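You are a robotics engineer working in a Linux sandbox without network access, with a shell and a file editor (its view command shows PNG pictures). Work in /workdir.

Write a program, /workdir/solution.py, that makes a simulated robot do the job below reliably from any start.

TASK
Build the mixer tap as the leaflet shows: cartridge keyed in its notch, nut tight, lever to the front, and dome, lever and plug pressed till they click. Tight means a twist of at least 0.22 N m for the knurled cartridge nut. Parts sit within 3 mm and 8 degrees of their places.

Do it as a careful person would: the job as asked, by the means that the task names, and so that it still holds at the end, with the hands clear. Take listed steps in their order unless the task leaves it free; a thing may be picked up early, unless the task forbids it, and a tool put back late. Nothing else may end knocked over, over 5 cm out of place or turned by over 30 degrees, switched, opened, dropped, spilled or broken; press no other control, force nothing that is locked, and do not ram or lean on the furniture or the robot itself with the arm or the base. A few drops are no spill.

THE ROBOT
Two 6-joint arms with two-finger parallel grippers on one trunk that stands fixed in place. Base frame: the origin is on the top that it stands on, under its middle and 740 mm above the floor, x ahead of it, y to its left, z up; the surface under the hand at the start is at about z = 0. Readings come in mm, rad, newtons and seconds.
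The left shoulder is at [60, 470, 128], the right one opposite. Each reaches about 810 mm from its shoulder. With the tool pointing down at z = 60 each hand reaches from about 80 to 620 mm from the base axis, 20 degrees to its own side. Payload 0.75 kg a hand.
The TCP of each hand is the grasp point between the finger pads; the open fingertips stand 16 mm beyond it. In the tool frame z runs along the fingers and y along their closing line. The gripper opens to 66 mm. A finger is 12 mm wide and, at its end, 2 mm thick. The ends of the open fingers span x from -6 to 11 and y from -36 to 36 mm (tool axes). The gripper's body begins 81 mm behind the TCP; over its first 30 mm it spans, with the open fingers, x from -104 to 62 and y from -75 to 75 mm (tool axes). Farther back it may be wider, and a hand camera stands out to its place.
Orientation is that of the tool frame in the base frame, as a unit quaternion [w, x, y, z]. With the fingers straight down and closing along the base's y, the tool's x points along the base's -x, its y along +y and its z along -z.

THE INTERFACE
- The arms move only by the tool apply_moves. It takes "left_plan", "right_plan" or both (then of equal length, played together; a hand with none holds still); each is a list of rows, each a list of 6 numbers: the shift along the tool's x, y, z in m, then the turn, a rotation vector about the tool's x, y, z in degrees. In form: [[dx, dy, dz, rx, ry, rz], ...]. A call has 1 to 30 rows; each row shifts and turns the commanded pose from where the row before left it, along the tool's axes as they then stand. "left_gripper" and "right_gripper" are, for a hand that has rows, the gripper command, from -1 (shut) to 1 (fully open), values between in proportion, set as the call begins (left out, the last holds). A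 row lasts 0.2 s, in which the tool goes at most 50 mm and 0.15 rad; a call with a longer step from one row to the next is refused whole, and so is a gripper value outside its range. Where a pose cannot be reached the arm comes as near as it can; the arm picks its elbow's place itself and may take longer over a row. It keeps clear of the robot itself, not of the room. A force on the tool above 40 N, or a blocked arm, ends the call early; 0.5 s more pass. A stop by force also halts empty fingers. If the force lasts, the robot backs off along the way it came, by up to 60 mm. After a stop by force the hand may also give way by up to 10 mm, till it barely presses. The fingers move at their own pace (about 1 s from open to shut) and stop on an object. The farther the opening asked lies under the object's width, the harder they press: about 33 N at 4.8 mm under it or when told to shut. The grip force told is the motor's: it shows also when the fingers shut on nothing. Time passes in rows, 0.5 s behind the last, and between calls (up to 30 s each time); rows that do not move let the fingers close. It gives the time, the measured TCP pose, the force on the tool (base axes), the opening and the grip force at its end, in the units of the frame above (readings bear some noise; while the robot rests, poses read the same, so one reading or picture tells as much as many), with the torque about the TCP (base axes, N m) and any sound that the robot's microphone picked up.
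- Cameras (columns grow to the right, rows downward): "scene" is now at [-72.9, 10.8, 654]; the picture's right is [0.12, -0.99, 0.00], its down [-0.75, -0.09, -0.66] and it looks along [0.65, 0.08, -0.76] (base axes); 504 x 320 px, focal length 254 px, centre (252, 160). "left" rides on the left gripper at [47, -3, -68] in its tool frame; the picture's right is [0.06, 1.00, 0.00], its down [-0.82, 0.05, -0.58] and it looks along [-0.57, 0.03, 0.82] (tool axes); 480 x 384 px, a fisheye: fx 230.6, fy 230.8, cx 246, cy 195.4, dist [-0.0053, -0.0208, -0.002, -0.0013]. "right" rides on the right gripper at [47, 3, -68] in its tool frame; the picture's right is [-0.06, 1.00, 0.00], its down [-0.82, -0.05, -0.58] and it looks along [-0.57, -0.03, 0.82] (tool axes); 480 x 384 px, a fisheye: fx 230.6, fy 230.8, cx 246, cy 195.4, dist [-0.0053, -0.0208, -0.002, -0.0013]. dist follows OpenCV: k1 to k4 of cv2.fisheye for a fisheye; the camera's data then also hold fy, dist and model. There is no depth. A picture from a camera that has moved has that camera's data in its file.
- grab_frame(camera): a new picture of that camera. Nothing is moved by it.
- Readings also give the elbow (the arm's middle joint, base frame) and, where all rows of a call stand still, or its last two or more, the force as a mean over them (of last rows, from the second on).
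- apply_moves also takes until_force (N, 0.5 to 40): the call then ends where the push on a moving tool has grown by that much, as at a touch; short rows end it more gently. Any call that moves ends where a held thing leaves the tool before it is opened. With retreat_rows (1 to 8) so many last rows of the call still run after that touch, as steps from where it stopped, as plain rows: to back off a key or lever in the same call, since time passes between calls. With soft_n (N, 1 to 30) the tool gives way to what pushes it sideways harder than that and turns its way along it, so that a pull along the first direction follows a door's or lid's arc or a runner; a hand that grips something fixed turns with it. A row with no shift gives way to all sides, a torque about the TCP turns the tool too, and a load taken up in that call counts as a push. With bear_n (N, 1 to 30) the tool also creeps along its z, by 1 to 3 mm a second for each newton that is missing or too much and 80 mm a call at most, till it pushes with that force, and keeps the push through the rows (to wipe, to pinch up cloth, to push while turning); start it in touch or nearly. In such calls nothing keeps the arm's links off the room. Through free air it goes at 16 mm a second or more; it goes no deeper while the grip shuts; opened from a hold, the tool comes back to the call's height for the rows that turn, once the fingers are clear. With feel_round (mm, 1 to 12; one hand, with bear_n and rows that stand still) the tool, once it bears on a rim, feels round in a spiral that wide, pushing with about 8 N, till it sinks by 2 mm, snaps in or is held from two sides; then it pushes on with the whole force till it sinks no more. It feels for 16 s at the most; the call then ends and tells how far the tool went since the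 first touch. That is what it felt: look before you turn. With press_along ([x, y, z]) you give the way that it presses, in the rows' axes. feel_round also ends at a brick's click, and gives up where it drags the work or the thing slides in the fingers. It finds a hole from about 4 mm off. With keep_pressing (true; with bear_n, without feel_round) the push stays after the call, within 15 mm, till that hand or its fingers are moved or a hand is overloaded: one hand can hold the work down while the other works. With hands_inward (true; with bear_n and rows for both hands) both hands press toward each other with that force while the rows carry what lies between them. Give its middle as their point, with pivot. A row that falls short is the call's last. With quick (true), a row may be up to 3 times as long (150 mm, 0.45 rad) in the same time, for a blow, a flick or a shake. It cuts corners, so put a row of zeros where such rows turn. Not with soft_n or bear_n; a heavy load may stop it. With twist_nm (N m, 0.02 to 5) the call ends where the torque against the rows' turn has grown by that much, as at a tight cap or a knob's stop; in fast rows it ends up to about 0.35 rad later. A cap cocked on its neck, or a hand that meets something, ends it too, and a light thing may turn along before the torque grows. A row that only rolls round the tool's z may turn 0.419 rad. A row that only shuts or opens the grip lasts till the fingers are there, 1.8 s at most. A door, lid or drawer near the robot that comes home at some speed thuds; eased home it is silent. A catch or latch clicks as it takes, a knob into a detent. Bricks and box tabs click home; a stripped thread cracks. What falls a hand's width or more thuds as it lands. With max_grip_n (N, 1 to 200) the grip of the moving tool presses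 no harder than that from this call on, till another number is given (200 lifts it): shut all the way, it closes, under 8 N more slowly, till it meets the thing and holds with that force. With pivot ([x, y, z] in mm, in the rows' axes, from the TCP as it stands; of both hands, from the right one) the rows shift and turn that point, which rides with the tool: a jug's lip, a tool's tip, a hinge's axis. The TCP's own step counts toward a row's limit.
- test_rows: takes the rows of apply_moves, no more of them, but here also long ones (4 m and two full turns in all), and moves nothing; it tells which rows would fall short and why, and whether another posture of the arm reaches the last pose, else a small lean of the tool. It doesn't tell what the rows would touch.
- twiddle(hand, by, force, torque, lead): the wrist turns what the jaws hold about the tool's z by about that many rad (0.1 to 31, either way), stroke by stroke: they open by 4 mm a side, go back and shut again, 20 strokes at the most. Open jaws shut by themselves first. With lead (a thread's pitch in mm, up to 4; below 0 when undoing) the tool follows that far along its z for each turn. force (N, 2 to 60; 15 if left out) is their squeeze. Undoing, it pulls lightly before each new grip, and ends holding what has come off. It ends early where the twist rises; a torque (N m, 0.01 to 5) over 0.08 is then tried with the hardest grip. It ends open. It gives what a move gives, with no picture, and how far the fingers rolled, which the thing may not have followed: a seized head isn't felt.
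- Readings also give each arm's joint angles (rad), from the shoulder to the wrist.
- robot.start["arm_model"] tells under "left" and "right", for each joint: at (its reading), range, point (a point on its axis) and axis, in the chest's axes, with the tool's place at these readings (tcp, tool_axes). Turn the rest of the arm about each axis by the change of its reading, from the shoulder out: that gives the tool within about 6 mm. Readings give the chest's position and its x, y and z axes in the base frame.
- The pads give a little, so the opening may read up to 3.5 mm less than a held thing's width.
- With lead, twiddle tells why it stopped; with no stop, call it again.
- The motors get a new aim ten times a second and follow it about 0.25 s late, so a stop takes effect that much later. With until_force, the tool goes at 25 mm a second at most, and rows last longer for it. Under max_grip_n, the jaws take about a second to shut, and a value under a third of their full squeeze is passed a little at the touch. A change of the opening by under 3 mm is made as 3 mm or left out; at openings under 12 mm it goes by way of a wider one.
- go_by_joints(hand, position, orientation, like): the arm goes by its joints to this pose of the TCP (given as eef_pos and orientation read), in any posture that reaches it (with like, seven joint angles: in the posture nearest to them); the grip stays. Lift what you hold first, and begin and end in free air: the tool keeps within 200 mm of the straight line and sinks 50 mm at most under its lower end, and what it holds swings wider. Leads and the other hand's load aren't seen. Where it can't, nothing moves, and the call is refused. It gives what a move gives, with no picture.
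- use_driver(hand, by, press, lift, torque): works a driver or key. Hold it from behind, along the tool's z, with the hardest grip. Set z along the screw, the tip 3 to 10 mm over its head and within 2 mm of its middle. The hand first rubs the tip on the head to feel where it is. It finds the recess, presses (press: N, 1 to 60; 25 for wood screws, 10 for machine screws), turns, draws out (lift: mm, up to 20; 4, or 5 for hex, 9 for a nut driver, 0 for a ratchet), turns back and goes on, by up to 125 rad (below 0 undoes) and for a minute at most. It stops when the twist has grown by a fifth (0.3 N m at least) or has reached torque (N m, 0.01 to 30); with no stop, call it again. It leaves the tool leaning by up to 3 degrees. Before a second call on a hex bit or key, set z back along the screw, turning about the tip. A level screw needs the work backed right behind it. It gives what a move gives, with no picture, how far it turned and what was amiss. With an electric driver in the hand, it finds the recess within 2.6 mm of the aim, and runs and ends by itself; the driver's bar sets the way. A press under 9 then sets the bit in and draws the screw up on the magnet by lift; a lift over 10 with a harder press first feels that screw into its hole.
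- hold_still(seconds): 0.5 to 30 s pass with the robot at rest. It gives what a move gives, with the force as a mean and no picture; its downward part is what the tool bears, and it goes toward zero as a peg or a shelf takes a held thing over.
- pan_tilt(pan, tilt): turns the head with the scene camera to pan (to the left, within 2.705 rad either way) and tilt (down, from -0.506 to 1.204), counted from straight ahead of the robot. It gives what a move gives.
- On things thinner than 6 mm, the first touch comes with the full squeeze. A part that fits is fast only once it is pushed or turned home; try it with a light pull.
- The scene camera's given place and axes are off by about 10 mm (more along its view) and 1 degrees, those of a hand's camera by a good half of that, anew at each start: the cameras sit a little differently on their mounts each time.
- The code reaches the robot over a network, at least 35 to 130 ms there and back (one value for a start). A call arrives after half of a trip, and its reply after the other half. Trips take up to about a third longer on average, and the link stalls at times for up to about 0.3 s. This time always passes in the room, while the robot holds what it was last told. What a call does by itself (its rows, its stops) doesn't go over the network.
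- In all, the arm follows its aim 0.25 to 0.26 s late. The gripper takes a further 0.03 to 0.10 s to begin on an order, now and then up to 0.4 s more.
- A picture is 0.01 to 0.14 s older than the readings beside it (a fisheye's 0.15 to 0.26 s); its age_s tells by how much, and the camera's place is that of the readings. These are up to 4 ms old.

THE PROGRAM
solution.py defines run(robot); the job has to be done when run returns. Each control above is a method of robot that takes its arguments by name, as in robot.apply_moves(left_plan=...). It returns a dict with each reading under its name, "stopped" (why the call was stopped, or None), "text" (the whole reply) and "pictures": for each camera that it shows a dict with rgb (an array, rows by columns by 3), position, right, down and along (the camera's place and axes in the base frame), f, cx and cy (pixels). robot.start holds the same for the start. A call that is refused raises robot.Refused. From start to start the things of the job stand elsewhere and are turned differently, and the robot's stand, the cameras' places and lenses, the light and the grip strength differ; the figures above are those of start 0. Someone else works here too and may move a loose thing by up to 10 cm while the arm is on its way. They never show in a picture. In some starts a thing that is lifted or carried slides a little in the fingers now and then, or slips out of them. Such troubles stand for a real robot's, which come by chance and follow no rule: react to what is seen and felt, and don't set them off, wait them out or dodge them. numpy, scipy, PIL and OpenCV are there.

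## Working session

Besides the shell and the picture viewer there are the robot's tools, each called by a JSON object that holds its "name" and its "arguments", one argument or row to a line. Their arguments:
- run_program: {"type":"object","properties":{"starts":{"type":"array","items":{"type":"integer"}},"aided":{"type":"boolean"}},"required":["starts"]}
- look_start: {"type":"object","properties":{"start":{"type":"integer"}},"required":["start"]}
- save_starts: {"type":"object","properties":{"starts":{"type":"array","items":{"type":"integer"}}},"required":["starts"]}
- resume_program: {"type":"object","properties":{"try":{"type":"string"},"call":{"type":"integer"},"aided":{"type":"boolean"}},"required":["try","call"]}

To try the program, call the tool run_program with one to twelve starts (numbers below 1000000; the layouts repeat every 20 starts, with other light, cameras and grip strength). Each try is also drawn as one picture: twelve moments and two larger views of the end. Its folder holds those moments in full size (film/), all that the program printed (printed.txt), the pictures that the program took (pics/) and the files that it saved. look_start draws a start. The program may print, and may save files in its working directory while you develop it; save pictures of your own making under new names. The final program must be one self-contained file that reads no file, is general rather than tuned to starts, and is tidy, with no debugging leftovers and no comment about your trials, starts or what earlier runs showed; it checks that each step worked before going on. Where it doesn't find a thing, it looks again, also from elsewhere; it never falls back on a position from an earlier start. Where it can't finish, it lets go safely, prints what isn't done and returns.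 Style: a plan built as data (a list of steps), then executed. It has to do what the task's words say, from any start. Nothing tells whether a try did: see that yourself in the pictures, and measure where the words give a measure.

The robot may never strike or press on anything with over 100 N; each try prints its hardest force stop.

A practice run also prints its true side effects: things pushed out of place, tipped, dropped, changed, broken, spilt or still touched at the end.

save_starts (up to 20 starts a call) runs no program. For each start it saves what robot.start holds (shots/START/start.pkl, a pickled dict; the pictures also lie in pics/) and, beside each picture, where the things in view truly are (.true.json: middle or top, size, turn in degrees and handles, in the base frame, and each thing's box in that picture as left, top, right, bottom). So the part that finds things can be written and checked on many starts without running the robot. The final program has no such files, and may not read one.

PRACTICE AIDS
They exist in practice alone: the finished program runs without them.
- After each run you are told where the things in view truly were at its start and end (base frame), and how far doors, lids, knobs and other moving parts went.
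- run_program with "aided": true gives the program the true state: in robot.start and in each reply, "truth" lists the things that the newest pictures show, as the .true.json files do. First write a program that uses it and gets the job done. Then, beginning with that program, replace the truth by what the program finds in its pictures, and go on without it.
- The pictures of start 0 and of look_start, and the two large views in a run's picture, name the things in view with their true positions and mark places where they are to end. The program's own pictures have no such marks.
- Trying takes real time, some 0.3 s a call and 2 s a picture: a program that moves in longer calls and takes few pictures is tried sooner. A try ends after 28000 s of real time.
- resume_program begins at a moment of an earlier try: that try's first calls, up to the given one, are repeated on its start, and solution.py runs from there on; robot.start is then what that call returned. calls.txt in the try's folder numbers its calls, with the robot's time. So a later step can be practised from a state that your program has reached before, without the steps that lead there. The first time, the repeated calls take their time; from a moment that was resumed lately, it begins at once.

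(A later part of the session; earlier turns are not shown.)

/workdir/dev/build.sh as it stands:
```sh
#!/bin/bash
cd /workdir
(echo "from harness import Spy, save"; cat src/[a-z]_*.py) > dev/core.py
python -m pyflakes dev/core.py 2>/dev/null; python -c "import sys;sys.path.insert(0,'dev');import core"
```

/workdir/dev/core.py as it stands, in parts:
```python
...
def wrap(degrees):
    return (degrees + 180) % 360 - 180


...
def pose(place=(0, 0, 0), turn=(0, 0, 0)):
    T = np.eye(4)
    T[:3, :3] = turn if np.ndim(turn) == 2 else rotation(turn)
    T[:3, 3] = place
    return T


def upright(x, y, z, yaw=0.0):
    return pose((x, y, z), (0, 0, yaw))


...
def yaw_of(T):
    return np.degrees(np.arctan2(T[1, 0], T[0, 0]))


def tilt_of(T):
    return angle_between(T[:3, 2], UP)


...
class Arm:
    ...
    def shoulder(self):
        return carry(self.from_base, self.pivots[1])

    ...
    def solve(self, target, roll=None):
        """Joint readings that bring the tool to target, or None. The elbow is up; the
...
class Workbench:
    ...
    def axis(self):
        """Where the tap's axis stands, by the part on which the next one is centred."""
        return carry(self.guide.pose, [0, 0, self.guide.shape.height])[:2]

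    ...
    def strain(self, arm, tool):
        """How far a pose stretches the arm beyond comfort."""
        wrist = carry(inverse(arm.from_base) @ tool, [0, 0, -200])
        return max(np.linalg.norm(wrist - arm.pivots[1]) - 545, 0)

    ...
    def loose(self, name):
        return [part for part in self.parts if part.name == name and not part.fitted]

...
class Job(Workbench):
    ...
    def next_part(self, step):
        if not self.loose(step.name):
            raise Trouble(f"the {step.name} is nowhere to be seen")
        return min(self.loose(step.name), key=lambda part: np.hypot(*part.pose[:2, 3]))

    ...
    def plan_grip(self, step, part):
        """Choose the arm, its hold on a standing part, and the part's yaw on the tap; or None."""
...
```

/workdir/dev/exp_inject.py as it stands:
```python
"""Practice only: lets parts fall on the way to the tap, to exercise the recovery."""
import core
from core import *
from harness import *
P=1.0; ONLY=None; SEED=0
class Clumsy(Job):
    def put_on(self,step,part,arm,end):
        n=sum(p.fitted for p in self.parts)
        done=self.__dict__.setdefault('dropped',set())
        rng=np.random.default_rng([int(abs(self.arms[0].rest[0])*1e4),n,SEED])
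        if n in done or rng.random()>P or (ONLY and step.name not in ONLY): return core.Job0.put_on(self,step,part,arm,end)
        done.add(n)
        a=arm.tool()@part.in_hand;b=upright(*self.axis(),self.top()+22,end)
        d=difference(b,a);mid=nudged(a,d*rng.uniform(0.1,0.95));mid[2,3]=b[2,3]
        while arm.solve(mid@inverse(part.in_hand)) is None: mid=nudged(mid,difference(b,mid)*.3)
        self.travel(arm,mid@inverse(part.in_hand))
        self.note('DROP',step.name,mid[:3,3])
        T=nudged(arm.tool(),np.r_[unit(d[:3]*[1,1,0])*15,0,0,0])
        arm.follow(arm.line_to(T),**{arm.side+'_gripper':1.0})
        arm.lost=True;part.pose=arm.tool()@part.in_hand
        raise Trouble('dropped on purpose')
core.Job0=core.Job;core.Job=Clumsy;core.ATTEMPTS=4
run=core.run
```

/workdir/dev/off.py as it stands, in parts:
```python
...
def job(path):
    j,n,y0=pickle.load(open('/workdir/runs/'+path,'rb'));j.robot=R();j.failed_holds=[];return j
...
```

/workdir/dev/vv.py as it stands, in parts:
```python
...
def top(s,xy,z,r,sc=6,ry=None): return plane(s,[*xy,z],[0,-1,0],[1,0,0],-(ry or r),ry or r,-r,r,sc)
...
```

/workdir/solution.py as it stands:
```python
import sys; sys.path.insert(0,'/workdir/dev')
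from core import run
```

```bash
cd /workdir && cat dev/off.py; cat dev/sp.py | head -30; cat > dev/reach.py <<'E'
import sys; sys.path.insert(0,'/workdir/dev')
from off import *
import glob,os
def tol(j,step,arm,hold,ends,sign,lift=22):
    for a in range(0,41,2):
        H=hold@pose(PADS,(0,sign*a,0))@pose(-PADS)
        if not any(arm.solve(upright(*j.axis(),j.top()+lift,e)@H) is not None for e in ends): return a
    return 42
for k in map(int,sys.argv[1].split(',')):
  for d in sorted(sum((glob.glob(f'/workdir/runs/{p}*') for p in sys.argv[2:]),[])):
    f=f'{d}/ck_step{k}.pkl'
    if not os.path.exists(f): continue
    j=job(f);j.note=lambda *a:None;step=PLAN[k];j.failed_holds=[]
    if not j.loose(step.name): continue
    part=j.next_part(step);p=j.plan_grip(step,part)
    if not p: continue
    arm,hold,end=p[:3]
    ends=step.yaws or end+np.arange(-45,46,15)
    print(d[-12:],step.name,arm.side,'dist',round(np.hypot(*arm.shoulder()[:2])),'side',round(wrap(yaw_of(hold)+180)),'lean',round(180-tilt_of(hold)),'end',round(end),'strain',round(j.strain(arm,upright(*j.axis(),j.top()+25,end)@hold)),
      'tol',tol(j,step,arm,hold,[end],-1),tol(j,step,arm,hold,[end],1),'any end',tol(j,step,arm,hold,ends,-1),tol(j,step,arm,hold,ends,1),flush=True)
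E
python dev/reach.py 2 052 049 047 2>&1 | tail -30
```

```text
"""offline planning on checkpoints"""
import sys; sys.path.insert(0,'/workdir/dev')
from vv import *
import exp_inject, time, core
class R:
    def log(s,*a): print(*a)
    def true(s,*a): return ''
def job(path):
    j,n,y0=pickle.load(open('/workdir/runs/'+path,'rb'));j.robot=R();j.failed_holds=[];return j
class Stop(Exception): pass
def ap(self,*a): raise Stop
core.Job0.approach=ap
import re,glob,sys
for d in sorted(glob.glob('runs/04[0-9]_start*')+glob.glob('runs/03[4-9]_start*')):
    try: L=open(d+'/log.txt').read().split('\n')
    except: continue
    i=[k for k,l in enumerate(L) if 'plan spout' in l]
    if not i: continue
    k=i[0];out=[];f=None
    pl=L[k].split('] ',1)[1]
    for l in L[k+1:]:
        if 'CHECKPOINT' in l or 'TROUBLE' in l: end=l.split('] ',1)[1][:40];break
        if ' shut ' in l: f=l.split('shut')[1].split()[1]
        if '  hold ' in l:
            v=re.search(r'\[([^\]]*)\]',l.split('hold')[1]).group(1).split();out.append(round(float(v[4])))
    print(d[5:],re.sub(r'room.*side','side',pl)[11:],'F',f,out,end)
Traceback (most recent call last):
  File "/workdir/dev/reach.py", line 13, in <module>
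    j=job(f);j.note=lambda *a:None;step=PLAN[k];j.failed_holds=[]
  File "/workdir/dev/off.py", line 9, in job
    j,n,y0=pickle.load(open('/workdir/runs/'+path,'rb'));j.robot=R();j.failed_holds=[];return j
                       ~~~~^^^^^^^^^^^^^^^^^^^^^^^^^^^^
FileNotFoundError: [Errno 2] No such file or directory: '/workdir/runs//workdir/runs/047_start69/ck_step2.pkl'
```

```bash
cd /workdir && sed -i "s#j=job(f)#j=job(f.replace('/workdir/runs/',''))#" dev/reach.py && python dev/reach.py 2 052 049 047 046 045 2>&1 | tail -40; python dev/sp.py | tail -42 | cut -c1-150
```

```text
/045_start49 spout left dist 496 side 125 lean 15 end 165 strain 0 tol 38 22 any end 42 24
/045_start52 spout left dist 457 side 125 lean 15 end 180 strain 0 tol 40 34 any end 42 36
/045_start53 spout left dist 451 side 125 lean 15 end 180 strain 0 tol 40 36 any end 42 38
/045_start54 spout left dist 538 side 125 lean 15 end 165 strain 9 tol 38 10 any end 42 10
/045_start55 spout left dist 538 side 125 lean 15 end 165 strain 9 tol 40 10 any end 42 10
/045_start56 spout left dist 542 side 125 lean 20 end 165 strain 0 tol 34 16 any end 42 16
/045_start57 spout left dist 517 side 125 lean 15 end 165 strain 0 tol 38 24 any end 42 24
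/045_start58 spout left dist 519 side 125 lean 15 end 165 strain 0 tol 38 22 any end 42 22
/045_start59 spout left dist 504 side 125 lean 15 end 165 strain 0 tol 40 22 any end 42 22
/045_start60 spout left dist 493 side 125 lean 15 end 165 strain 0 tol 38 22 any end 42 22
/046_start61 spout left dist 501 side 125 lean 15 end 165 strain 0 tol 40 22 any end 42 22
/046_start62 spout left dist 497 side 125 lean 15 end 165 strain 0 tol 42 20 any end 42 22
/046_start63 spout left dist 512 side 125 lean 15 end 165 strain 0 tol 40 22 any end 42 22
/046_start64 spout left dist 548 side 125 lean 20 end 165 strain 0 tol 34 14 any end 42 14
/046_start65 spout left dist 501 side 125 lean 15 end 165 strain 0 tol 42 22 any end 42 22
/046_start66 spout left dist 509 side 125 lean 15 end 165 strain 0 tol 40 22 any end 42 22
/046_start67 spout left dist 560 side 125 lean 20 end 165 strain 10 tol 36 14 any end 42 14
/046_start68 spout left dist 503 side 125 lean 15 end 165 strain 0 tol 42 20 any end 42 20
/047_start69 spout left dist 519 side 125 lean 15 end 165 strain 0 tol 38 22 any end 42 24
/047_start70 spout right dist 475 side -55 lean 35 end 150 strain 0 tol 30 42 any end 42 42
/047_start71 spout left dist 506 side 125 lean 15 end 165 strain 0 tol 40 22 any end 42 22
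/047_start72 spout left dist 461 side 125 lean 15 end 180 strain 0 tol 40 34 any end 42 36
/047_start73 spout left dist 457 side 125 lean 15 end 165 strain 0 tol 40 36 any end 42 38
/047_start74 spout left dist 541 side 125 lean 20 end 165 strain 0 tol 34 14 any end 42 14
/047_start75 spout right dist 473 side -55 lean 35 end 150 strain 0 tol 34 42 any end 42 42
/047_start76 spout left dist 544 side 125 lean 20 end 165 strain 0 tol 34 16 any end 42 16
/049_start77 spout left dist 491 side 125 lean 15 end 165 strain 0 tol 38 22 any end 42 24
/049_start78 spout left dist 503 side 125 lean 15 end 165 strain 0 tol 38 22 any end 42 22
/049_start79 spout left dist 514 side 125 lean 15 end 165 strain 0 tol 40 22 any end 42 24
/049_start80 spout left dist 504 side 125 lean 15 end 165 strain 0 tol 38 22 any end 42 22
/049_start81 spout left dist 490 side 125 lean 15 end 165 strain 0 tol 40 22 any end 42 22
/049_start82 spout left dist 504 side 125 lean 15 end 165 strain 0 tol 42 20 any end 42 22
/049_start84 spout right dist 477 side -55 lean 35 end 150 strain 0 tol 32 42 any end 42 42
052_start103 spout left dist 527 side 125 lean 15 end 165 strain 0 tol 40 22 any end 42 22
052_start104 spout left dist 545 side 125 lean 20 end 165 strain 0 tol 34 14 any end 42 14
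041_start42 left cost 7 side 125 end 165 hand yaw -146 lean 15 F 33.1 [2, -3, -3, -3, -2, -2, -1, -1] CHECKPOINT step3 call 171
041_start43 left cost 7 side 125 end 165 hand yaw -146 lean 15 F 24.7 [1, -3, -3, -6, -3, 0, 0, 0] CHECKPOINT step3 call 133
041_start44 right cost 31 side -55 end 150 hand yaw 37 lean 35 F 32.4 [0, 1, 0, 0, 0, -1, 0, 0] CHECKPOINT step3 call 137
041_start45 left cost 8 side 125 end 165 hand yaw -146 lean 15 F 32.9 [0, -4, -3, -5, -3, -1, 0, 0] CHECKPOINT step3 call 143
041_start46 left cost 4 side 125 end 165 hand yaw 21 lean 15 F 27.8 [0, -5, -3, -1, 0, 0, 0, -1] CHECKPOINT step3 call 158
041_start47 right cost 26 side -55 end 150 hand yaw 36 lean 35 F 32.7 [1, 0, 0, 0, 0, -1, 0, 1] CHECKPOINT step3 call 185
041_start48 left cost 9 side 125 end 165 hand yaw -146 lean 15 F 26.2 [0, -2, -4, -5, -9] TROUBLE spout a pose is out of reach
041_start50 left cost 20 side 125 end 165 hand yaw -146 lean 20 F 32.8 [1, -3, -4, -3, 0, 0, 0, -1, -2] CHECKPOINT step3 call 237
041_start51 left cost 6 side 125 end 165 hand yaw -146 lean 15 F 32.9 [0, -2, -2, -4, -4, -4, 0, 0] CHECKPOINT step3 call 134
045_start49 left cost 6 side 125 end 165 hand yaw -146 lean 15 F 33.1 [0, -3, -2, 0, 0, -3, 0, 0] CHECKPOINT step3 call 144
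045_start52 left cost 7 side 125 end 180 hand yaw -146 lean 15 F 32.1 [0, -1, -3, -3, -3, -4, 0, 0] CHECKPOINT step3 call 140
045_start53 left cost 7 side 125 end 180 hand yaw -145 lean 15 F 29.8 [1, -3, -4, 0, 0, 0, 0, -1] CHECKPOINT step3 call 158
045_start54 left cost 19 side 125 end 165 hand yaw -146 lean 15 F 32.5 [0, -3, -2, 0, 0, 0, 0, 0] CHECKPOINT step3 call 171
045_start55 left cost 14 side 125 end 165 hand yaw -146 lean 15 F 31.5 [0, -3, -2, 0, 0, 0, 0, 0] CHECKPOINT step3 call 416
045_start56 left cost 17 side 125 end 165 hand yaw -146 lean 20 F 30.2 [0, -4, -3, -4, 0, -1, 0, -1] CHECKPOINT step3 call 138
045_start57 left cost 4 side 125 end 165 hand yaw 22 lean 15 F 32.7 [1, -2, -10, -4, 0, 0, 0, 0] CHECKPOINT step3 call 144
045_start58 left cost 10 side 125 end 165 hand yaw -146 lean 15 F 27.6 [1, -3, -5, 0, 0, -2, -1, 0] CHECKPOINT step3 call 146
045_start59 left cost 6 side 125 end 165 hand yaw -146 lean 15 F 29.7 [0, -3, -4, -2, -1, -1, 0, -1] CHECKPOINT step3 call 270
045_start60 left cost 6 side 125 end 165 hand yaw -145 lean 15 F 25.9 [1, -3, -4, -5, -2, -4, -1, -1] CHECKPOINT step3 call 139
046_start61 left cost 6 side 125 end 165 hand yaw -145 lean 15 F 24.6 [0, -4, -4, -5, -10] TROUBLE spout a pose is out of reach
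046_start62 left cost 6 side 125 end 165 hand yaw -146 lean 15 F 32.7 [1, -4, -2, 0, 0, 0, 0, -1, -2] CHECKPOINT step3 call 140
046_start63 left cost 7 side 125 end 165 hand yaw -146 lean 15 F 30.6 [0, -1, -1, -5, -1, -18] TROUBLE spout a pose is out of reach
046_start64 left cost 19 side 125 end 165 hand yaw -146 lean 20 F 27.7 [0, -3, -3, -1, -1, -2, 0, -1] CHECKPOINT step3 call 165
046_start65 left cost 6 side 125 end 165 hand yaw -145 lean 15 F 32.2 [1, -4, -3, -1, 0, -1, 0, -1] CHECKPOINT step3 call 138
046_start66 left cost 5 side 125 end 165 hand yaw 21 lean 15 F 33.2 [0, -6, -11, 0, 0, 0, 0, 0] CHECKPOINT step3 call 141
046_start67 left cost 28 side 125 end 165 hand yaw -146 lean 20 F 32.8 [1, -4, -2, 0, 0, 0, 0, 0] CHECKPOINT step3 call 144
046_start68 left cost 6 side 125 end 165 hand yaw -146 lean 15 F 30.5 [0, -4, -5, -6, -1, 0, -1, 1] CHECKPOINT step3 call 134
047_start69 left cost 10 side 125 end 165 hand yaw -146 lean 15 F 33.0 [0, -4, -3, -3, -2, -2, 0, 0] CHECKPOINT step3 call 168
047_start70 right cost 28 side -55 end 150 hand yaw 36 lean 35 F 27.2 [-1, 0, 0, 0, 0, -1, 0, 2] CHECKPOINT step3 call 142
047_start71 left cost 6 side 125 end 165 hand yaw -146 lean 15 F 27.0 [0, -4, -2, -7, -1, -2, 0, -3] CHECKPOINT step3 call 211
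047_start72 left cost 7 side 125 end 180 hand yaw -146 lean 15 F 30.3 [1, -3, -3, -1, -1, -1, 0, 0] CHECKPOINT step3 call 144
047_start73 left cost 7 side 125 end 165 hand yaw -146 lean 15 F 32.5 [0, -3, -4, -1, -1, -1, 0, 0] CHECKPOINT step3 call 148
047_start74 left cost 14 side 125 end 165 hand yaw -146 lean 20 F 33.4 [0, -2, -2, 0, 0, 0, 0, 1] CHECKPOINT step3 call 174
047_start75 right cost 27 side -55 end 150 hand yaw 36 lean 35 F 29.8 [0, 1, 0, 0, 0, -1, 0, 1] CHECKPOINT step3 call 142
047_start76 left cost 18 side 125 end 165 hand yaw -146 lean 20 F 33.0 [1, -3, -1, -1, 0, -1, 0, 0] CHECKPOINT step3 call 135
049_start77 left cost 4 side 125 end 165 hand yaw 22 lean 15 F 33.3 [0, -2, -7, 0, 0] TROUBLE spout dropped on purpose
049_start78 left cost 7 side 125 end 165 hand yaw -145 lean 15 F 32.4 [0, -2, 0, 0, 0] TROUBLE spout dropped on purpose
049_start79 left cost 8 side 125 end 165 hand yaw -146 lean 15 F 28.4 [1, -4, -4, -8, -1] TROUBLE spout dropped on purpose
049_start80 left cost 8 side 125 end 165 hand yaw -146 lean 15 F 32.9 [0, -3, -4, -2, -1] TROUBLE spout the spout has slipped out 
049_start81 left cost 6 side 125 end 165 hand yaw -145 lean 15 F 26.6 [1, -3, -3, -4, -6, -1, 0, 0] CHECKPOINT step3 call 243
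049_start82 left cost 7 side 125 end 165 hand yaw -146 lean 15 F 32.5 [1, -3, -3, 0, 0, 0, 0, -1, 0] CHECKPOINT step3 call 178
049_start84 right cost 27 side -55 end 150 hand yaw 37 lean 35 F 32.7 [0, 0, 0, 0, 0, -2, 0, 0] CHECKPOINT step3 call 223
```

```bash
cd /workdir; ls; ls src dev old; wc -l src/*.py; cat dev/final.py; cat dev/stub.sh
```

```text
dev
old
pics
runs
shots
solution.py
src
start0
dev:
V0.pkl
__pycache__
acc.py
ba.py
ba1.pkl
ba1.py
ba2.py
build.sh
cam.py
cases.py
core.py
det.py
ed.py
edge.py
err1.py
ev0.py
ev1.py
ev2.py
ev3.py
ev4.py
ev5.py
ev5b.py
ev5c.py
ev5d.py
ev5e.py
ev6.py
ev7.py
ev8.py
exp_drop.py
exp_drop2.py
exp_inject.py
final.py
finger.pkl
fingerfit.py
fingerfit2.py
fitc.py
harness.py
holds.py
inj.sh
kin.py
kq.py
lfit.py
lib0.py
lost.py
lv.py
margins.py
mg.py
mk4.py
mont.py
mv.py
ns.py
off.py
plot.py
prep.py
reach.py
rectv.py
reg0.pkl
reg0.py
res.sh
sets.py
shape.py
sp.py
spots.py
starts.pkl
stub.sh
sum.sh
syn.py
t0.py
t1.py
true036.pkl
vv.py

old:
fallback1.py
final_a.py
src1
src10
src11
src12
src2
src3
src4
src5
src6
src7
src8
src9

src:
a_geom.py
b_view.py
c_arm.py
d_parts.py
e_kinds.py
f_job.py
g_build.py
head.txt
   123 src/a_geom.py
   197 src/b_view.py
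   336 src/c_arm.py
    58 src/d_parts.py
   359 src/e_kinds.py
   363 src/f_job.py
   600 src/g_build.py
  2036 total
import re,glob,sys
src=open('/workdir/src/head.txt').read()+''.join(open(f).read() for f in sorted(glob.glob('/workdir/src/[a-z]_*.py')))
src='\n'.join(l for l in src.split('\n') if not l.rstrip().endswith('#dev'))
src=src.replace('def look(self, arm, tag=""):','def look(self, arm):')
src=re.sub(r'self\.look\((\w+), "[^"]*"(?: \+ [\w.]+)?\)',r'self.look(\1)',src)
src=re.sub(r'\n\n\n+(    \S)',r'\n\n\1',src)
open(sys.argv[1] if len(sys.argv)>1 else '/workdir/solution.py','w').write(src)
#!/bin/bash
cd /workdir; bash dev/build.sh
printf "import sys; sys.path.insert(0,'/workdir/dev')\nfrom core import run\n" > solution.py
```

```bash
cd /workdir; python dev/final.py; wc solution.py; cat src/g_build.py
```

```text
  2001  12683 102458 solution.py


# ------------------------------------------------------------------ the job

# grip: the radius at which the pads hold a part, and between which heights; side: how far
# round from the part's front the hand looks; lean: the best lean of the hand; yaws: how the
# part may be turned on the tap; way: the height of its underside where it first fits
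# closely, and those through which it is lowered; seat: where it ends; top: the opening and
# the height at which the fingertips press on it; finish: what makes it fast.
Step = namedtuple("Step", "name grip sides lean yaws way seat top finish")
PLAN = [
    Step("black ring", (28.4, -1, 12), None, 15, None, (124, 119, 112, 98, 70, 48), 24, (48, 12), "slide"),
    Step("white ring", (28.4, -3.5, 6), None, 15, None, (124, 119, 112, 98, 70, 50), 36, (48, 6), "slide"),
    Step("spout", (28.6, 30, 50), (-125, -55, 55, 125), 15, (150, 165, 180, 195),
         (124, 119, 112, 98, 80, 60, 45), 42, (48, 50), "slide"),
    Step("white ring", (28.4, -3.5, 6), None, 15, None, (124, 119, 112, 105, 99), 92, (48, 6), "slide"),
    Step("cartridge", (17, 23, 40), (180,), 15, (180,), (124, 119, 112, 106, 104), 92, (14, 55), "seat"),
    Step("nut", (24.5, 4, 19), None, 10, None, (132, 127, 123, 121), 116, None, "screw"),
    Step("dome", (29, 18, 36), None, 10, None, (135, 130, 122, 112, 104), 98.6, (32, 45.3), "click"),
    Step("lever", (20.7, 3, 24), (0, 180), 10, (180,), (162, 158, 155, 151), 148, (24, 24), "point"),
    Step("plug", (8.9, 5.5, 12), None, 10, None, (174.5, 172.5, 170, 168.5), 166, (0, 14.6), "click"),
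]
# Which way a part on the tap is to point, and where the fingers go astride it (radius, height, width).
Aim = namedtuple("Aim", "name yaw radius height width")
SPOUT, LEVER = Aim("spout", 270, 122, 62, 21), Aim("lever", 180, 72, 38, 15)
# How hard (N) a part is pushed down while it is still held, by its finish.
PUSHES = {"click": (0, 4, 8, 12), "point": (0, 2)}
# Where to try again around the axis when a part catches on a rim.
SHIFTS = [(0, 0), (0, 0), *1.1 * heading(np.arange(0, 360, 90))[:, :2], *1.9 * heading(np.arange(45, 360, 90))[:, :2]]
NUT_TWIST = 0.42
ATTEMPTS = 8


def awkwardness(step, hold):
    """The cost of holding a part from this side."""
    if step.sides is None:
        return 0
    side = np.degrees(np.arctan2(-hold[0, 1], hold[1, 1]))
    return (2 if step.name == "spout" else 0.15) * np.abs(wrap(side - np.array(step.sides))).min()


def stand_off(step, part, hold):
    """How far the hand must draw back from a hold till its fingertips are clear of the part."""
    take = part.pose @ hold
    wall = carry(part.pose, drum(step.grip[0], 0, step.grip[2]))
    return ((wall - carry(take, [PADS[0], 0, 16])) @ (drawn_back(take, 1) - take)[:3, 3]).max()


def seated(step, part):
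    return part.pose[2, 3] - step.seat < (4 if step.finish == "slide" else 3) and tilt_of(part.pose) < 6


class Job(Workbench):
    """Builds the tap, one step of the plan after the other."""

    def next_part(self, step):
        if not self.loose(step.name):
            raise Trouble(f"the {step.name} is nowhere to be seen")
        return min(self.loose(step.name), key=lambda part: np.hypot(*part.pose[:2, 3]))

    def on_tap(self, step, part):
        askew = step.name == "cartridge" and abs(wrap(yaw_of(part.pose) - step.yaws[0])) > 15
        return np.linalg.norm(part.pose[:2, 3] - self.axis()) < 4 and tilt_of(part.pose) < 12 \
            and step.seat - 4 < part.pose[2, 3] < step.way[1] + 1 and not askew

    def find_again(self, steps, last):
        """After a mishap, find the parts for these steps. The first one, last seen at last,
        may be on the tap or lie anywhere, turned any way."""
        step, names, shape = steps[0], [step.name for step in steps], SHAPES[steps[0].name]
        for arm in self.arms:
            arm.doubt()
        views = self.survey(names)
        if len(self.loose(step.name)) == names.count(step.name):
            part = self.next_part(step)
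            self.parts.remove(part)
            if self.study(step.name, part.middle()):
                return
        part = Part(step.name, upright(0, 0, step.seat))
        near = [view for view in views if view.registered and np.hypot(*view.camera[:2, 3]) < 220]
        on_tap = [part.middle() for yaw in step.yaws or (0,) if self.inspect(near, step, part, yaw)][:1]
        if np.hypot(*last[:2]) < 70:
            on_tap.append(np.r_[self.axis(), self.top() + shape.height / 2 - 5])
        if not any(self.study(step.name, place) for place in on_tap):
            views += self.tour(WIDE_SURVEY)
            any(self.study(step.name, place) for place in self.leads(views, step.name, last))

    # -- taking a part

    def room_to_take(self, step, part, hold):
        """How far the hand stays from other things, from the part's own bars, and from the ground."""
        hand, take, solids = hand_points(opening_for(part.shape, hold)), part.pose @ hold, self.solids(part)
        closing = np.vstack([hand, hand_points(breadth(part.shape, hold))])
        gap = part.shape.bar_gap(carry(hold, closing))
        return (clearance(np.vstack([carry(drawn_back(take, by), hand) for by in (0, 15, 35, 55)]), solids),
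                max(gap, 1) if part.shape.round and tilt_of(part.pose) > 48 else gap, headroom(carry(take, closing)))

    def cost_to_take(self, step, part, arm, hold):
        take = part.pose @ hold
        if not arm.reaches(take, drawn_back(take, max(stand_off(step, part, hold) + 20, 60))):
            return np.inf
        room, gap, above = self.room_to_take(step, part, hold)
        failures = sum(np.linalg.norm(difference(take, failed)) < 28 for failed in self.failed_holds)
        return 2 * max(10 - room, 0) + 3 * max(3 - gap, 0) + 15 * failures if min(room, gap, above) > 0.2 else np.inf

    def plan_grip(self, step, part):
        """Choose the arm, its hold on a standing part, and the part's yaw on the tap; or None."""
        options, (_, low, high) = [], step.grip
        for arm, (yaw, lean) in product(self.arms, grid(np.arange(-175, 180, 10), np.arange(0, 36, 5))):
            hold = upright_hold(low, high, yaw, lean)
            take, outward = part.pose @ hold, self.outward(arm, self.axis())
            cost = 0.6 * abs(lean - step.lean) + awkwardness(step, hold) + 0.5 * max(155 - tilt_of(take), 0) \
                + 0.06 * abs(wrap(yaw_of(take) + 180 - self.outward(arm, take[:2, 3]))) \
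                + 0.4 * self.strain(arm, raised(take, 50))
            for end in step.yaws or [outward - yaw]:
                over = upright(*self.axis(), self.top() + 25, end) @ hold
                extra = 0.08 * abs(wrap(end + yaw - outward)) + 0.4 * self.strain(arm, over)
                options.append((cost + extra, arm, yaw, lean, end))
        least, best = np.inf, None
        for cost, arm, yaw, lean, end in sorted(options, key=BY_SCORE):
            if cost > least or tilt_of(part.pose) > 48:
                break
            hold = upright_hold(low, high, yaw, lean)
            short = np.clip(1.5 - self.room_to_take(step, part, hold)[2], 0, high - low - 4)
            hold = upright_hold(low + short, high, yaw, lean)
            put = upright(*self.axis(), self.top(), end) @ hold
            if arm.reaches(put, raised(put, 25)):
                cost += self.cost_to_take(step, part, arm, hold) + short
                if cost < least:
                    least, best = cost, (arm, hold, end)
        if best:  #dev
            self.note("plan", step.name, best[0].side, "cost", round(least), "room", np.array(self.room_to_take(step, part, best[1])), "side", round(wrap(yaw_of(best[1]) + 180)), "end", round(best[2]), "hand yaw", round(wrap(yaw_of(part.pose @ best[1]) + 180)), "lean", round(180 - tilt_of(best[1])))  #dev
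        return best

    def approach(self, step, part, arm, hold):
        """Bring the open hand over a part and look at it. Gives the sight."""
        stops = [drawn_back(part.pose @ hold, stand_off(step, part, hold) + extra) for extra in (40, 30, 20)]
        arm.set_grip(opening_for(part.shape, hold))
        self.travel(arm, next((stop for stop in stops if arm.solve(stop) is not None), stops[-1]))
        return self.spot(arm, part, 12)

    def take(self, step, part, arm, hold, level=True):
        """Pick up the part under the hand; with level, bring it upright as it rises."""
        depth = stand_off(step, part, hold)
        self.failed_holds.append(part.pose @ hold)
        arm.go(drawn_back(part.pose @ hold, depth + 12))
        self.spot(arm, part, 6)
        arm.go(drawn_back(part.pose @ hold, depth + 5), within=1.5)
        if not arm.go(part.pose @ hold, within=1.3) or np.linalg.norm((part.pose @ hold - arm.tool())[:3, 3]) > 5:
            raise Trouble(f"the fingers met something beside the {step.name}")
        self.spot(arm, part, 4)
        if np.linalg.norm(difference(part.pose @ hold, arm.tool())[:3]) > 2:
            arm.go(part.pose @ hold, within=1.3)
        self.note("   at", difference(part.pose @ hold, arm.tool()))  #dev
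        arm.set_grip(0)
        self.note("   shut", arm.width, arm.reply[arm.side + "_grip_force"], difference(part.pose @ hold, arm.tool()))  #dev
        arm.load, part.in_hand = part, inverse(arm.tool()) @ part.pose
        part.in_hand[1, 3] -= (part.in_hand @ hold)[1, 3]  # the fingers centre it between them
        if abs(arm.width - breadth(part.shape, hold)) > 4.5:
            self.let_go(arm, 40)
            raise Trouble(f"the {step.name} was not gripped across its middle")
        self.check_hold(arm)
        for lift in (10, 15, 15, 15) if step.name == "spout" else (12, 20):
            target = upright(*(part.pose[:3, 3] + UP * lift), yaw_of(part.pose)) @ inverse(part.in_hand)
            if not arm.go(target if level and arm.reaches(target) else raised(arm.tool(), lift), free=False):
                raise Trouble(f"the {step.name} could not be lifted")
            self.check_hold(arm)
        self.failed_holds.pop()

    def let_go(self, arm, rise):
        """Open the hand a little and draw it back."""
        part, arm.load, arm.lost, width = arm.load, None, False, arm.width
        if part is not None:
            width = max(width, breadth(part.shape, inverse(part.in_hand)) - 2)
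            part.pose, part.in_hand = arm.tool() @ part.in_hand, None
        arm.set_grip(min(width + 14, OPEN))
        while rise > 5 and arm.solve(drawn_back(arm.tool(), rise)) is None:
            rise -= 5
        arm.go(drawn_back(arm.tool(), rise))

    # -- setting a part down

    def plan_place(self, arm, part, hold, turn):
        """The tool's pose that sets a part, so held and turned, on a free spot; or None."""
        hand = carry(hold, hand_points(min(breadth(part.shape, hold) + 12, OPEN)))
        own, solids, options = np.vstack(part.shape.hulls), self.solids(part), []
        for yaw in range(0, 360, 30):
            start = upright(0, 0, 0, yaw) @ pose(turn=turn) @ pose(-part.shape.middle)
            start = raised(start, BOARD_TOP - carry(start, own)[:, 2].min())
            for x, y in grid(np.arange(-30, 151, 30), span(240, 30)):
                short = max(0.5 - headroom(carry(start, hand) + [x, y, 0]), 0)
                if short > 3:
                    continue
                where = pose((x, y, short)) @ start
                room = min(clearance(carry(where, own[::3]), solids), clearance(carry(where, hand), solids) + 12, 30)
                # The next hold comes from the part's top, which is best turned to the robot.
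                cost = 0.03 * np.hypot(*(where - part.pose)[:2, 3]) + 8 * where[0, 2] + 5 * short - room \
                    + 0.05 * abs(wrap(yaw_of(where @ hold) + 180 - self.outward(arm, where[:3, 3])))
                options += [(cost, where @ hold)] * int(room > 14)
        targets = (target for _, target in sorted(options, key=BY_SCORE))
        return next((target for target in targets if arm.reaches(target, drawn_back(target, 50))), None)

    def put_down(self, arm):
        """Set what the hand holds on a free spot of the board, as upright as can be."""
        part = arm.load
        for _ in range(3):
            hold = inverse(part.in_hand)
            targets = (self.plan_place(arm, part, hold, turn) for _, turn in rests(part.shape, hold))
            target = next((target for target in targets if target is not None), None)
            if target is None:
                raise Trouble(f"there is no place to set the {part.name} down")
            self.note("   put down", part.name, (target @ part.in_hand)[:3, 3], "tilt", round(tilt_of(target @ part.in_hand)), "lean", round(180 - tilt_of(target)))  #dev
            self.travel(arm, raised(target, 20))
            self.check_hold(arm)
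            if np.linalg.norm(rotation_vector((hold @ part.in_hand)[:3, :3])) < 5:
                break
        carried = np.vstack([hand_points(arm.width) + [0, 0, 0.5], *part.hulls(part.in_hand)])
        arm.go(raised(target, 3 - headroom(carry(target, carried))))
        arm.go(raised(arm.tool(), -3), free=False)
        self.let_go(arm, 50)

    def turn_up(self, step, part):
        """Take a part that lies badly and set it down better. Gives it as it is then found."""
        options, least, best = [], np.inf, None
        for hold in all_holds(part.shape):
            take = part.pose @ hold
            if tilt_of(take) > 122:
                short = np.clip(1 - headroom(carry(take, hand_points(breadth(part.shape, hold)))), 0, 3)
                cost = 0.8 * (180 - tilt_of(take)) + 40 * abs(take[2, 1]) + 0.3 * awkwardness(step, hold) \
                    + 0.5 * abs(carry(hold, PADS)[2] - part.shape.height / 2) + 2 * short
                hold = inverse(part.pose) @ drawn_back(take, short)
                for (extra, turn), arm in product(rests(part.shape, hold), self.arms):
                    options.append((cost + extra, arm, hold, turn))
        for cost, arm, hold, turn in sorted(options, key=BY_SCORE):
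            if cost > least:
                break
            cost += 0.4 * self.strain(arm, part.pose @ hold) + self.cost_to_take(step, part, arm, hold)
            if cost < least - 3 and self.plan_place(arm, part, hold, turn) is not None:
                least, best = cost, (arm, hold)
        if best is None:
            raise Trouble(f"there is no way to take the {step.name}")
        self.note("turn up", step.name, best[0].side, "cost", round(least), "tilt", round(tilt_of(part.pose)), "lean", round(180 - tilt_of(part.pose @ best[1])), "room", np.array(self.room_to_take(step, part, best[1])))  #dev
        self.approach(step, part, *best)
        self.take(step, part, *best, level=False)
        self.put_down(best[0])
        self.parts.remove(part)
        if not self.study(step.name, part.middle()):
            raise Trouble(f"the {step.name} has rolled away")
        return self.parts[-1]

    def fetch(self, step, part):
        """Get a part into a hand, upright. Gives the part, the arm, and the part's yaw on the tap."""
< truncated lines 253-304 >
... it."""
        start, drift = self.height(arm), arm.drift.copy()
        for z in step.way[1:]:
            for _ in range(5):
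                before, aim = self.height(arm), z + arm.drift[2] - drift[2]
                if before < z + 2:
                    break
                went = arm.go(self.aim(arm, z, end, shift))
                self.state(arm, f"down {z} ({aim:.1f})")  #dev
                if not went or self.height(arm) > max(before - 1, z + 2, aim + 6.5):
                    arm.drift = drift * went
                    return self.height(arm) < step.way[-2]
            if start > z == step.way[2]:
                self.check_fit(step, arm)
        return True

    def thread(self, step, arm, end):
        """Line the held part up with the tap and lower it, anew wherever it catches."""
        ledge = step.way[0]
        for shift in SHIFTS:
            arm.go(self.aim(arm, ledge + 11, end, shift))
            arm.go(self.aim(arm, ledge + 6, end, shift))
            self.check_fit(step, arm)
            arm.go(self.aim(arm, ledge + 3, end, shift), within=1.2)
            self.state(arm, "over")  #dev
            if self.lower(step, arm, end, shift):
                return
            ledge = self.height(arm)
        raise Trouble(f"the {step.name} does not go on")

    def state(self, arm, what):  #dev
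        where = arm.tool() @ arm.load.in_hand  #dev
        self.note("   ", what, where[:3, 3] - [*self.axis(), 0], "tilt", round(tilt_of(where), 1), "yaw", round(yaw_of(where), 1), "F", arm.force, "w", arm.width)  #dev

    def put_on(self, step, part, arm, end):
        self.snaps_before = self.snaps()
        self.travel(arm, self.aim(arm, self.top() + 22, end))
        self.check_fit(step, arm)
        if self.top() > step.way[0] + 10:
            arm.go(self.aim(arm, self.top() + 4, end))
        self.thread(step, arm, end)
        if step.finish in PUSHES:
            for force in PUSHES[step.finish]:
                z = self.height(arm)
                if self.clicked() or z < step.seat - 2 \
                        or not arm.push(self.aim(arm, z - 2, end), force, np.r_[self.axis(), z]):
                    break
                self.state(arm, f"push {force}")  #dev
            arm.go(arm.tool(), free=False)
        self.let_go(arm, max(self.top() + 20 - arm.tool()[2, 3], 28))
        self.check_place(arm, step, part)

    def check_place(self, arm, step, part):
        """Look whether a part is on the tap: from where the hand is, and in doubt from all round."""
        def shown_by(views, least):
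            return self.inspect(views, step, part, yaw, least) and self.on_tap(step, part)

        yaw = yaw_of(part.pose)
        if not shown_by([self.look(arm, "check " + step.name)], 0.45) and not shown_by(self.look_round(part), 0.39):
            raise Trouble(f"the {step.name} is not on the tap")

    # -- making it fast

    def clicked(self):
        return self.snaps() > self.snaps_before

    def press(self, step, part, forces):
        """Press a part down with the fingertips, ever harder, till it is home."""
        (width, top), options = step.top, []
        low = max(part.pose[2, 3] + top, 50)
        high = max(low, self.top()) + 22
        for arm, lean in product(self.arms, (5, 10, 15, 20, 25)):
            hold = hand_pose((0, 0, 0), self.outward(arm, self.axis()), lean) @ pose((-9, 0, -16))
            over = pose((*self.axis(), high + 3)) @ hold
            if arm.reaches(over):
                distance = np.linalg.norm((arm.tool() - over)[:3, 3])
                options.append((lean + self.strain(arm, over) + 0.02 * distance, arm, hold))
        _, arm, hold = min(options, key=BY_SCORE)

        def tips_at(z):
            return pose((*self.axis(), z)) @ hold

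        def tips():
            return (arm.tool() @ inverse(hold))[2, 3]

        self.travel(arm, tips_at(high))
        self.find_axis(self.look(arm, "press " + step.name))
        arm.set_grip(width)
        arm.go(tips_at(low + 9))
        arm.go(tips_at(low + 4), within=1.2)
        for force in forces:
            z, snaps = tips(), self.snaps()
            went = arm.push(tips_at(max(z - 2, 50)), force, np.r_[self.axis(), z])
            self.note("   press", force, (arm.tool() @ inverse(hold))[:3, 3] - [*self.axis(), top], arm.force, arm.width)  #dev
            down = tips() < step.seat + top + 1.3 and z - tips() < 0.4
            if not went or self.snaps() > snaps or down and (step.finish not in PUSHES or self.clicked()):
                break
        felt = tips() - top
        arm.go(tips_at(tips() + 8), free=False)
        self.let_go(arm, max(high - arm.tool()[2, 3], 15))
        self.check_place(arm, step, part)
        part.pose[2, 3] = min(part.pose[2, 3], max(felt, step.seat))

    def slide(self, step, part):
        if not seated(step, part):
            self.press(step, part, (0, 2, 4, 4, 6, 6, 6, 6))

    def seat(self, step, part):
        self.press(step, part, (0, 0, 4, 8, 12, 15, 18, 21, 24, 27, 30, 33, 36))

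    def click(self, step, part):
        if not self.clicked() or part.pose[2, 3] > step.seat + 3:
            self.press(step, part, (0, 0, 4, 8, 12, 16, 20, 24, 28, 32, 36, 42))
        if not self.clicked():
            raise Stuck(f"the {step.name} has not clicked")

    def point(self, step, part):
        """The lever locks to the cartridge as it clicks, so it is turned to the front first."""
        if not self.clicked():
            self.swivel(LEVER)
        self.click(step, part)
        off = abs(self.look_along(LEVER, part)[2] - LEVER.yaw)
        if off > 8:
            print(f"Not done: the lever has clicked home {off:.0f} degrees off the front.")

    def stroke(self, arm, z):
        """Turn the nut, whose underside is at z, by one roll of the wrist. It is run down under
        a light grip, which slips before the thread can strip. Tells whether it has come tight."""
        def roll(angle, **options):
            went = arm.play([np.r_[arm.command[:5], clockwise * angle]], rests=2, **options)
            self.note("   roll", arm.side, went, round(arm.command[5] - arm.joints[5], 3), round(arm.joints[5], 3), arm.width, arm.force, arm.reply[arm.side + "_torque"], arm.tool()[:3, 3])  #dev
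            if arm.width < 40 or np.linalg.norm(arm.tool()[:2, 3] - self.axis()) > 5:
                raise Trouble("the fingers have slipped off the nut")
            return went

        def twist():
            return arm.reply[arm.side + "_torque"][2]

        clockwise, most = -np.sign(arm.chain(arm.joints)[1][5, 5]), 0
        arm.play([np.r_[arm.command[:5], -2.8 * clockwise]], rests=2)
        arm.go(hand_pose((*self.axis(), z + 19), yaw_of(arm.tool()) + 180, 0), within=1.2)
        arm.set_grip(0, max_grip_n=20)
        arm.push(raised(arm.tool(), -1), 1.5, arm.tool()[:3, 3])
        if not all(roll(angle, twist_nm=0.2) and twist() < 0.18 for angle in (-1, 0.8, 2.7)):
            arm.set_grip(0, max_grip_n=200)
            for _ in range(16):
                roll(clockwise * arm.command[5] + 0.012)
                most = max(most, twist())
                if most > NUT_TWIST:
                    break
        arm.set_grip(62, max_grip_n=200)
        return most > 0.85 * NUT_TWIST

    def screw(self, step, part):
        """Turn the nut down stroke by stroke till it is tight."""
        def around(arm, z):
            return hand_pose((*self.axis(), z + 19), self.outward(arm, self.axis()), 0)

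        arm = min(self.arms, key=lambda arm: self.strain(arm, around(arm, 150)) - 0.05 * self.outward(arm, self.axis()))
        arm.set_grip(62)
        self.travel(arm, around(arm, self.top() - 7))
        self.find_axis(self.look(arm, "screw"))
        arm.go(around(arm, part.pose[2, 3] + 5))
        for count in range(9):
            z = max(part.pose[2, 3] - count, step.seat)
            tight = self.stroke(arm, z)
            self.note("   stroke", count, tight, self.robot.true("nut", part.pose))  #dev
            if tight:
                break
            arm.go(hand_pose((*self.axis(), z + 23), yaw_of(arm.tool()) + 180, 0))
        self.let_go(arm, 35)
        self.check_place(arm, step, part)
        if not tight:
            raise Stuck("the nut does not come tight")

    def attempt(self, step, anew):
        """One go at a step; with anew, a part that is already on the tap is put on afresh."""
        part = self.next_part(step)
        if anew or not self.on_tap(step, part):
            part, arm, end = self.fetch(step, part)
            self.put_on(step, part, arm, end)
        getattr(self, step.finish)(step, part)
        if not seated(step, part):
            if not self.inspect(self.look_round(part), step, part, yaw_of(part.pose)) or not seated(step, part):
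                raise Stuck(f"the {step.name} does not sit in its place")
        part.pose, part.fitted = upright(*self.axis(), step.seat, yaw_of(part.pose)), True
        self.guide = part if step.name in ("cartridge", "lever") else self.guide

    def fit(self, steps):
        """Carry out the first of these steps, trying again after a mishap."""
        step, stuck, self.snaps_before, self.failed_holds = steps[0], 0, self.snaps(), []
        for attempt in range(ATTEMPTS):
            try:
                if attempt:
                    last = self.next_part(step).middle() if self.loose(step.name) else np.zeros(3)
                    self.clear_hands()
                    self.find_again(steps, last)
                    save(self, f"found{attempt}_{len(steps)}")  #dev
                return self.attempt(step, anew=stuck > 0 and stuck % 2 == 0)
            except (Trouble, self.robot.Refused) as trouble:
                stuck += isinstance(trouble, Stuck)
                print(f"{step.name}: {trouble}")
                self.note("TROUBLE", step.name, trouble, [f.name for f in __import__("traceback").extract_tb(trouble.__traceback__)])  #dev
                save(self, f"trouble{attempt}_{len(steps)}")  #dev
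        raise Trouble(f"the {step.name} could not be fitted")

    # -- pointing the spout and the lever

    def astride(self, aim, part, yaw, lean):
        """The tool's pose with the fingers on both sides of a part's tube or handle."""
        return upright(*self.axis(), part.pose[2, 3], yaw) @ hand_pose((aim.radius, 0, aim.height), 180, lean)

    def swing(self, aim, part, arm, lean):
        """How far round the arm can take the part; far off if it can't begin."""
        hand, solids, yaw, reached = hand_points(aim.width + 30), self.solids(part), yaw_of(part.pose) % 360, np.inf
        for end in np.r_[np.arange(yaw, aim.yaw, 5 if yaw < aim.yaw else -5), aim.yaw]:
            tool = self.astride(aim, part, end, lean)
            joints = arm.solve(tool)
            if joints is None or joints[4] < 0.55 or arm.solve(raised(tool, 55)) is None \
                    or clearance(carry(tool, hand), solids) < 8:
                break
            reached = end
        return reached

    def look_along(self, aim, part):
        """Bring a hand over a part's tube or handle. Gives the arm, its lean and the part's yaw."""
        yaw = yaw_of(part.pose)
        cost, arm, lean = min([(abs(self.swing(aim, part, arm, lean) - aim.yaw) + 0.2 * abs(lean - 15)
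                                + 0.1 * self.strain(arm, self.astride(aim, part, yaw, lean)), arm, lean)
                               for arm, lean in product(self.arms, range(0, 36, 5))], key=BY_SCORE)
        if cost == np.inf:
            raise Trouble(f"the {aim.name} points out of reach")
        self.note("swivel", part.name, arm.side, lean, yaw, self.swing(aim, part, arm, lean))  #dev
        arm.set_grip(aim.width + 30)
        self.travel(arm, raised(self.astride(aim, part, yaw, lean), 55))
        return arm, lean, self.check_turn(arm, part)

    def sweep_round(self, aim, part):
        """One go at swinging a part round. Tells whether it then points the right way."""
        expected = yaw_of(part.pose) % 360
        arm, lean, yaw = self.look_along(aim, part)
        end = self.swing(aim, part, arm, lean)
        if abs(yaw - aim.yaw) > 2.5 and abs(yaw - expected) < 8 and end < np.inf:
            way = [self.astride(aim, part, turn, lean) for turn in np.linspace(yaw, end, int(abs(end - yaw) / 4) + 2)]
            arm.go(way[0])
            arm.set_grip(aim.width + 9)
            path = [arm.solve(tool, arm.joints[5]) for tool in way[1:]]
            arm.follow([joints for joints in path if joints is not None], free=False)
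            arm.go(way[-1], within=1)
            arm.set_grip(aim.width + 2)
            self.note("   swept", arm.force, arm.width, difference(arm.tool(), way[-1]))  #dev
            arm.set_grip(aim.width + 30)
            part.pose = upright(*part.pose[:3, 3], end)
            arm.go(raised(arm.tool(), 50))
            yaw = self.check_turn(arm, part)
        return abs(yaw - aim.yaw) <= 2.5

    def swivel(self, aim):
        """Turn a part on the tap till it points the right way."""
        part = next(part for part in self.parts if part.name == aim.name)
        for _ in range(ATTEMPTS):
            try:
                if self.sweep_round(aim, part):
                    return
            except (Trouble, self.robot.Refused) as trouble:
                print(f"{aim.name}: {trouble}")
                self.note("TROUBLE", aim.name, trouble)  #dev
                self.clear_hands()
        raise Trouble(f"the {aim.name} does not point the right way")

    def check_turn(self, arm, part):
        """Look which way the spout or the lever points on the tap."""
        sights, spread = self.sight(self.look(arm, "turn " + part.name), part), np.diag([0.7, 0.7, 0.7, 0.5, 0.5, 4]) ** 2
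        find = max((judge(sights, part.shape, guess, spread, (7, 5, 3, 2))
                    for guess in (part.pose, find_bar(sights, part.shape, part.pose, 48))), key=lambda find: find.hits)
        self.note("   turn", part.name, round(yaw_of(find.pose), 1), round(find.hits), round(find.share, 2), round(find.merit, 2), self.robot.true(part.name, find.pose))  #dev
        part.pose = upright(*part.pose[:3, 3], yaw_of(find.pose))
        return yaw_of(part.pose) % 360


def run(robot):
    robot = Spy(robot)  #dev
    job, steps = Job(robot), list(PLAN)
    try:
        job.survey([step.name for step in steps], job.calibrate())
        while steps:
            save(job, f"step{len(PLAN) - len(steps)}")  #dev
            job.fit(steps)
            steps.pop(0)
        save(job, "swivel")  #dev
        job.swivel(SPOUT)
    except (Trouble, robot.Refused) as trouble:
        undone = [f"fitting the {step.name}" for step in steps] + ["pointing the spout"]
        print(f"Stopped: {trouble}. Not done: {', '.join(undone)}.")
    try:
        job.clear_hands()
    except (Trouble, robot.Refused) as trouble:
        print(f"The hands could not be taken clear: {trouble}")
```

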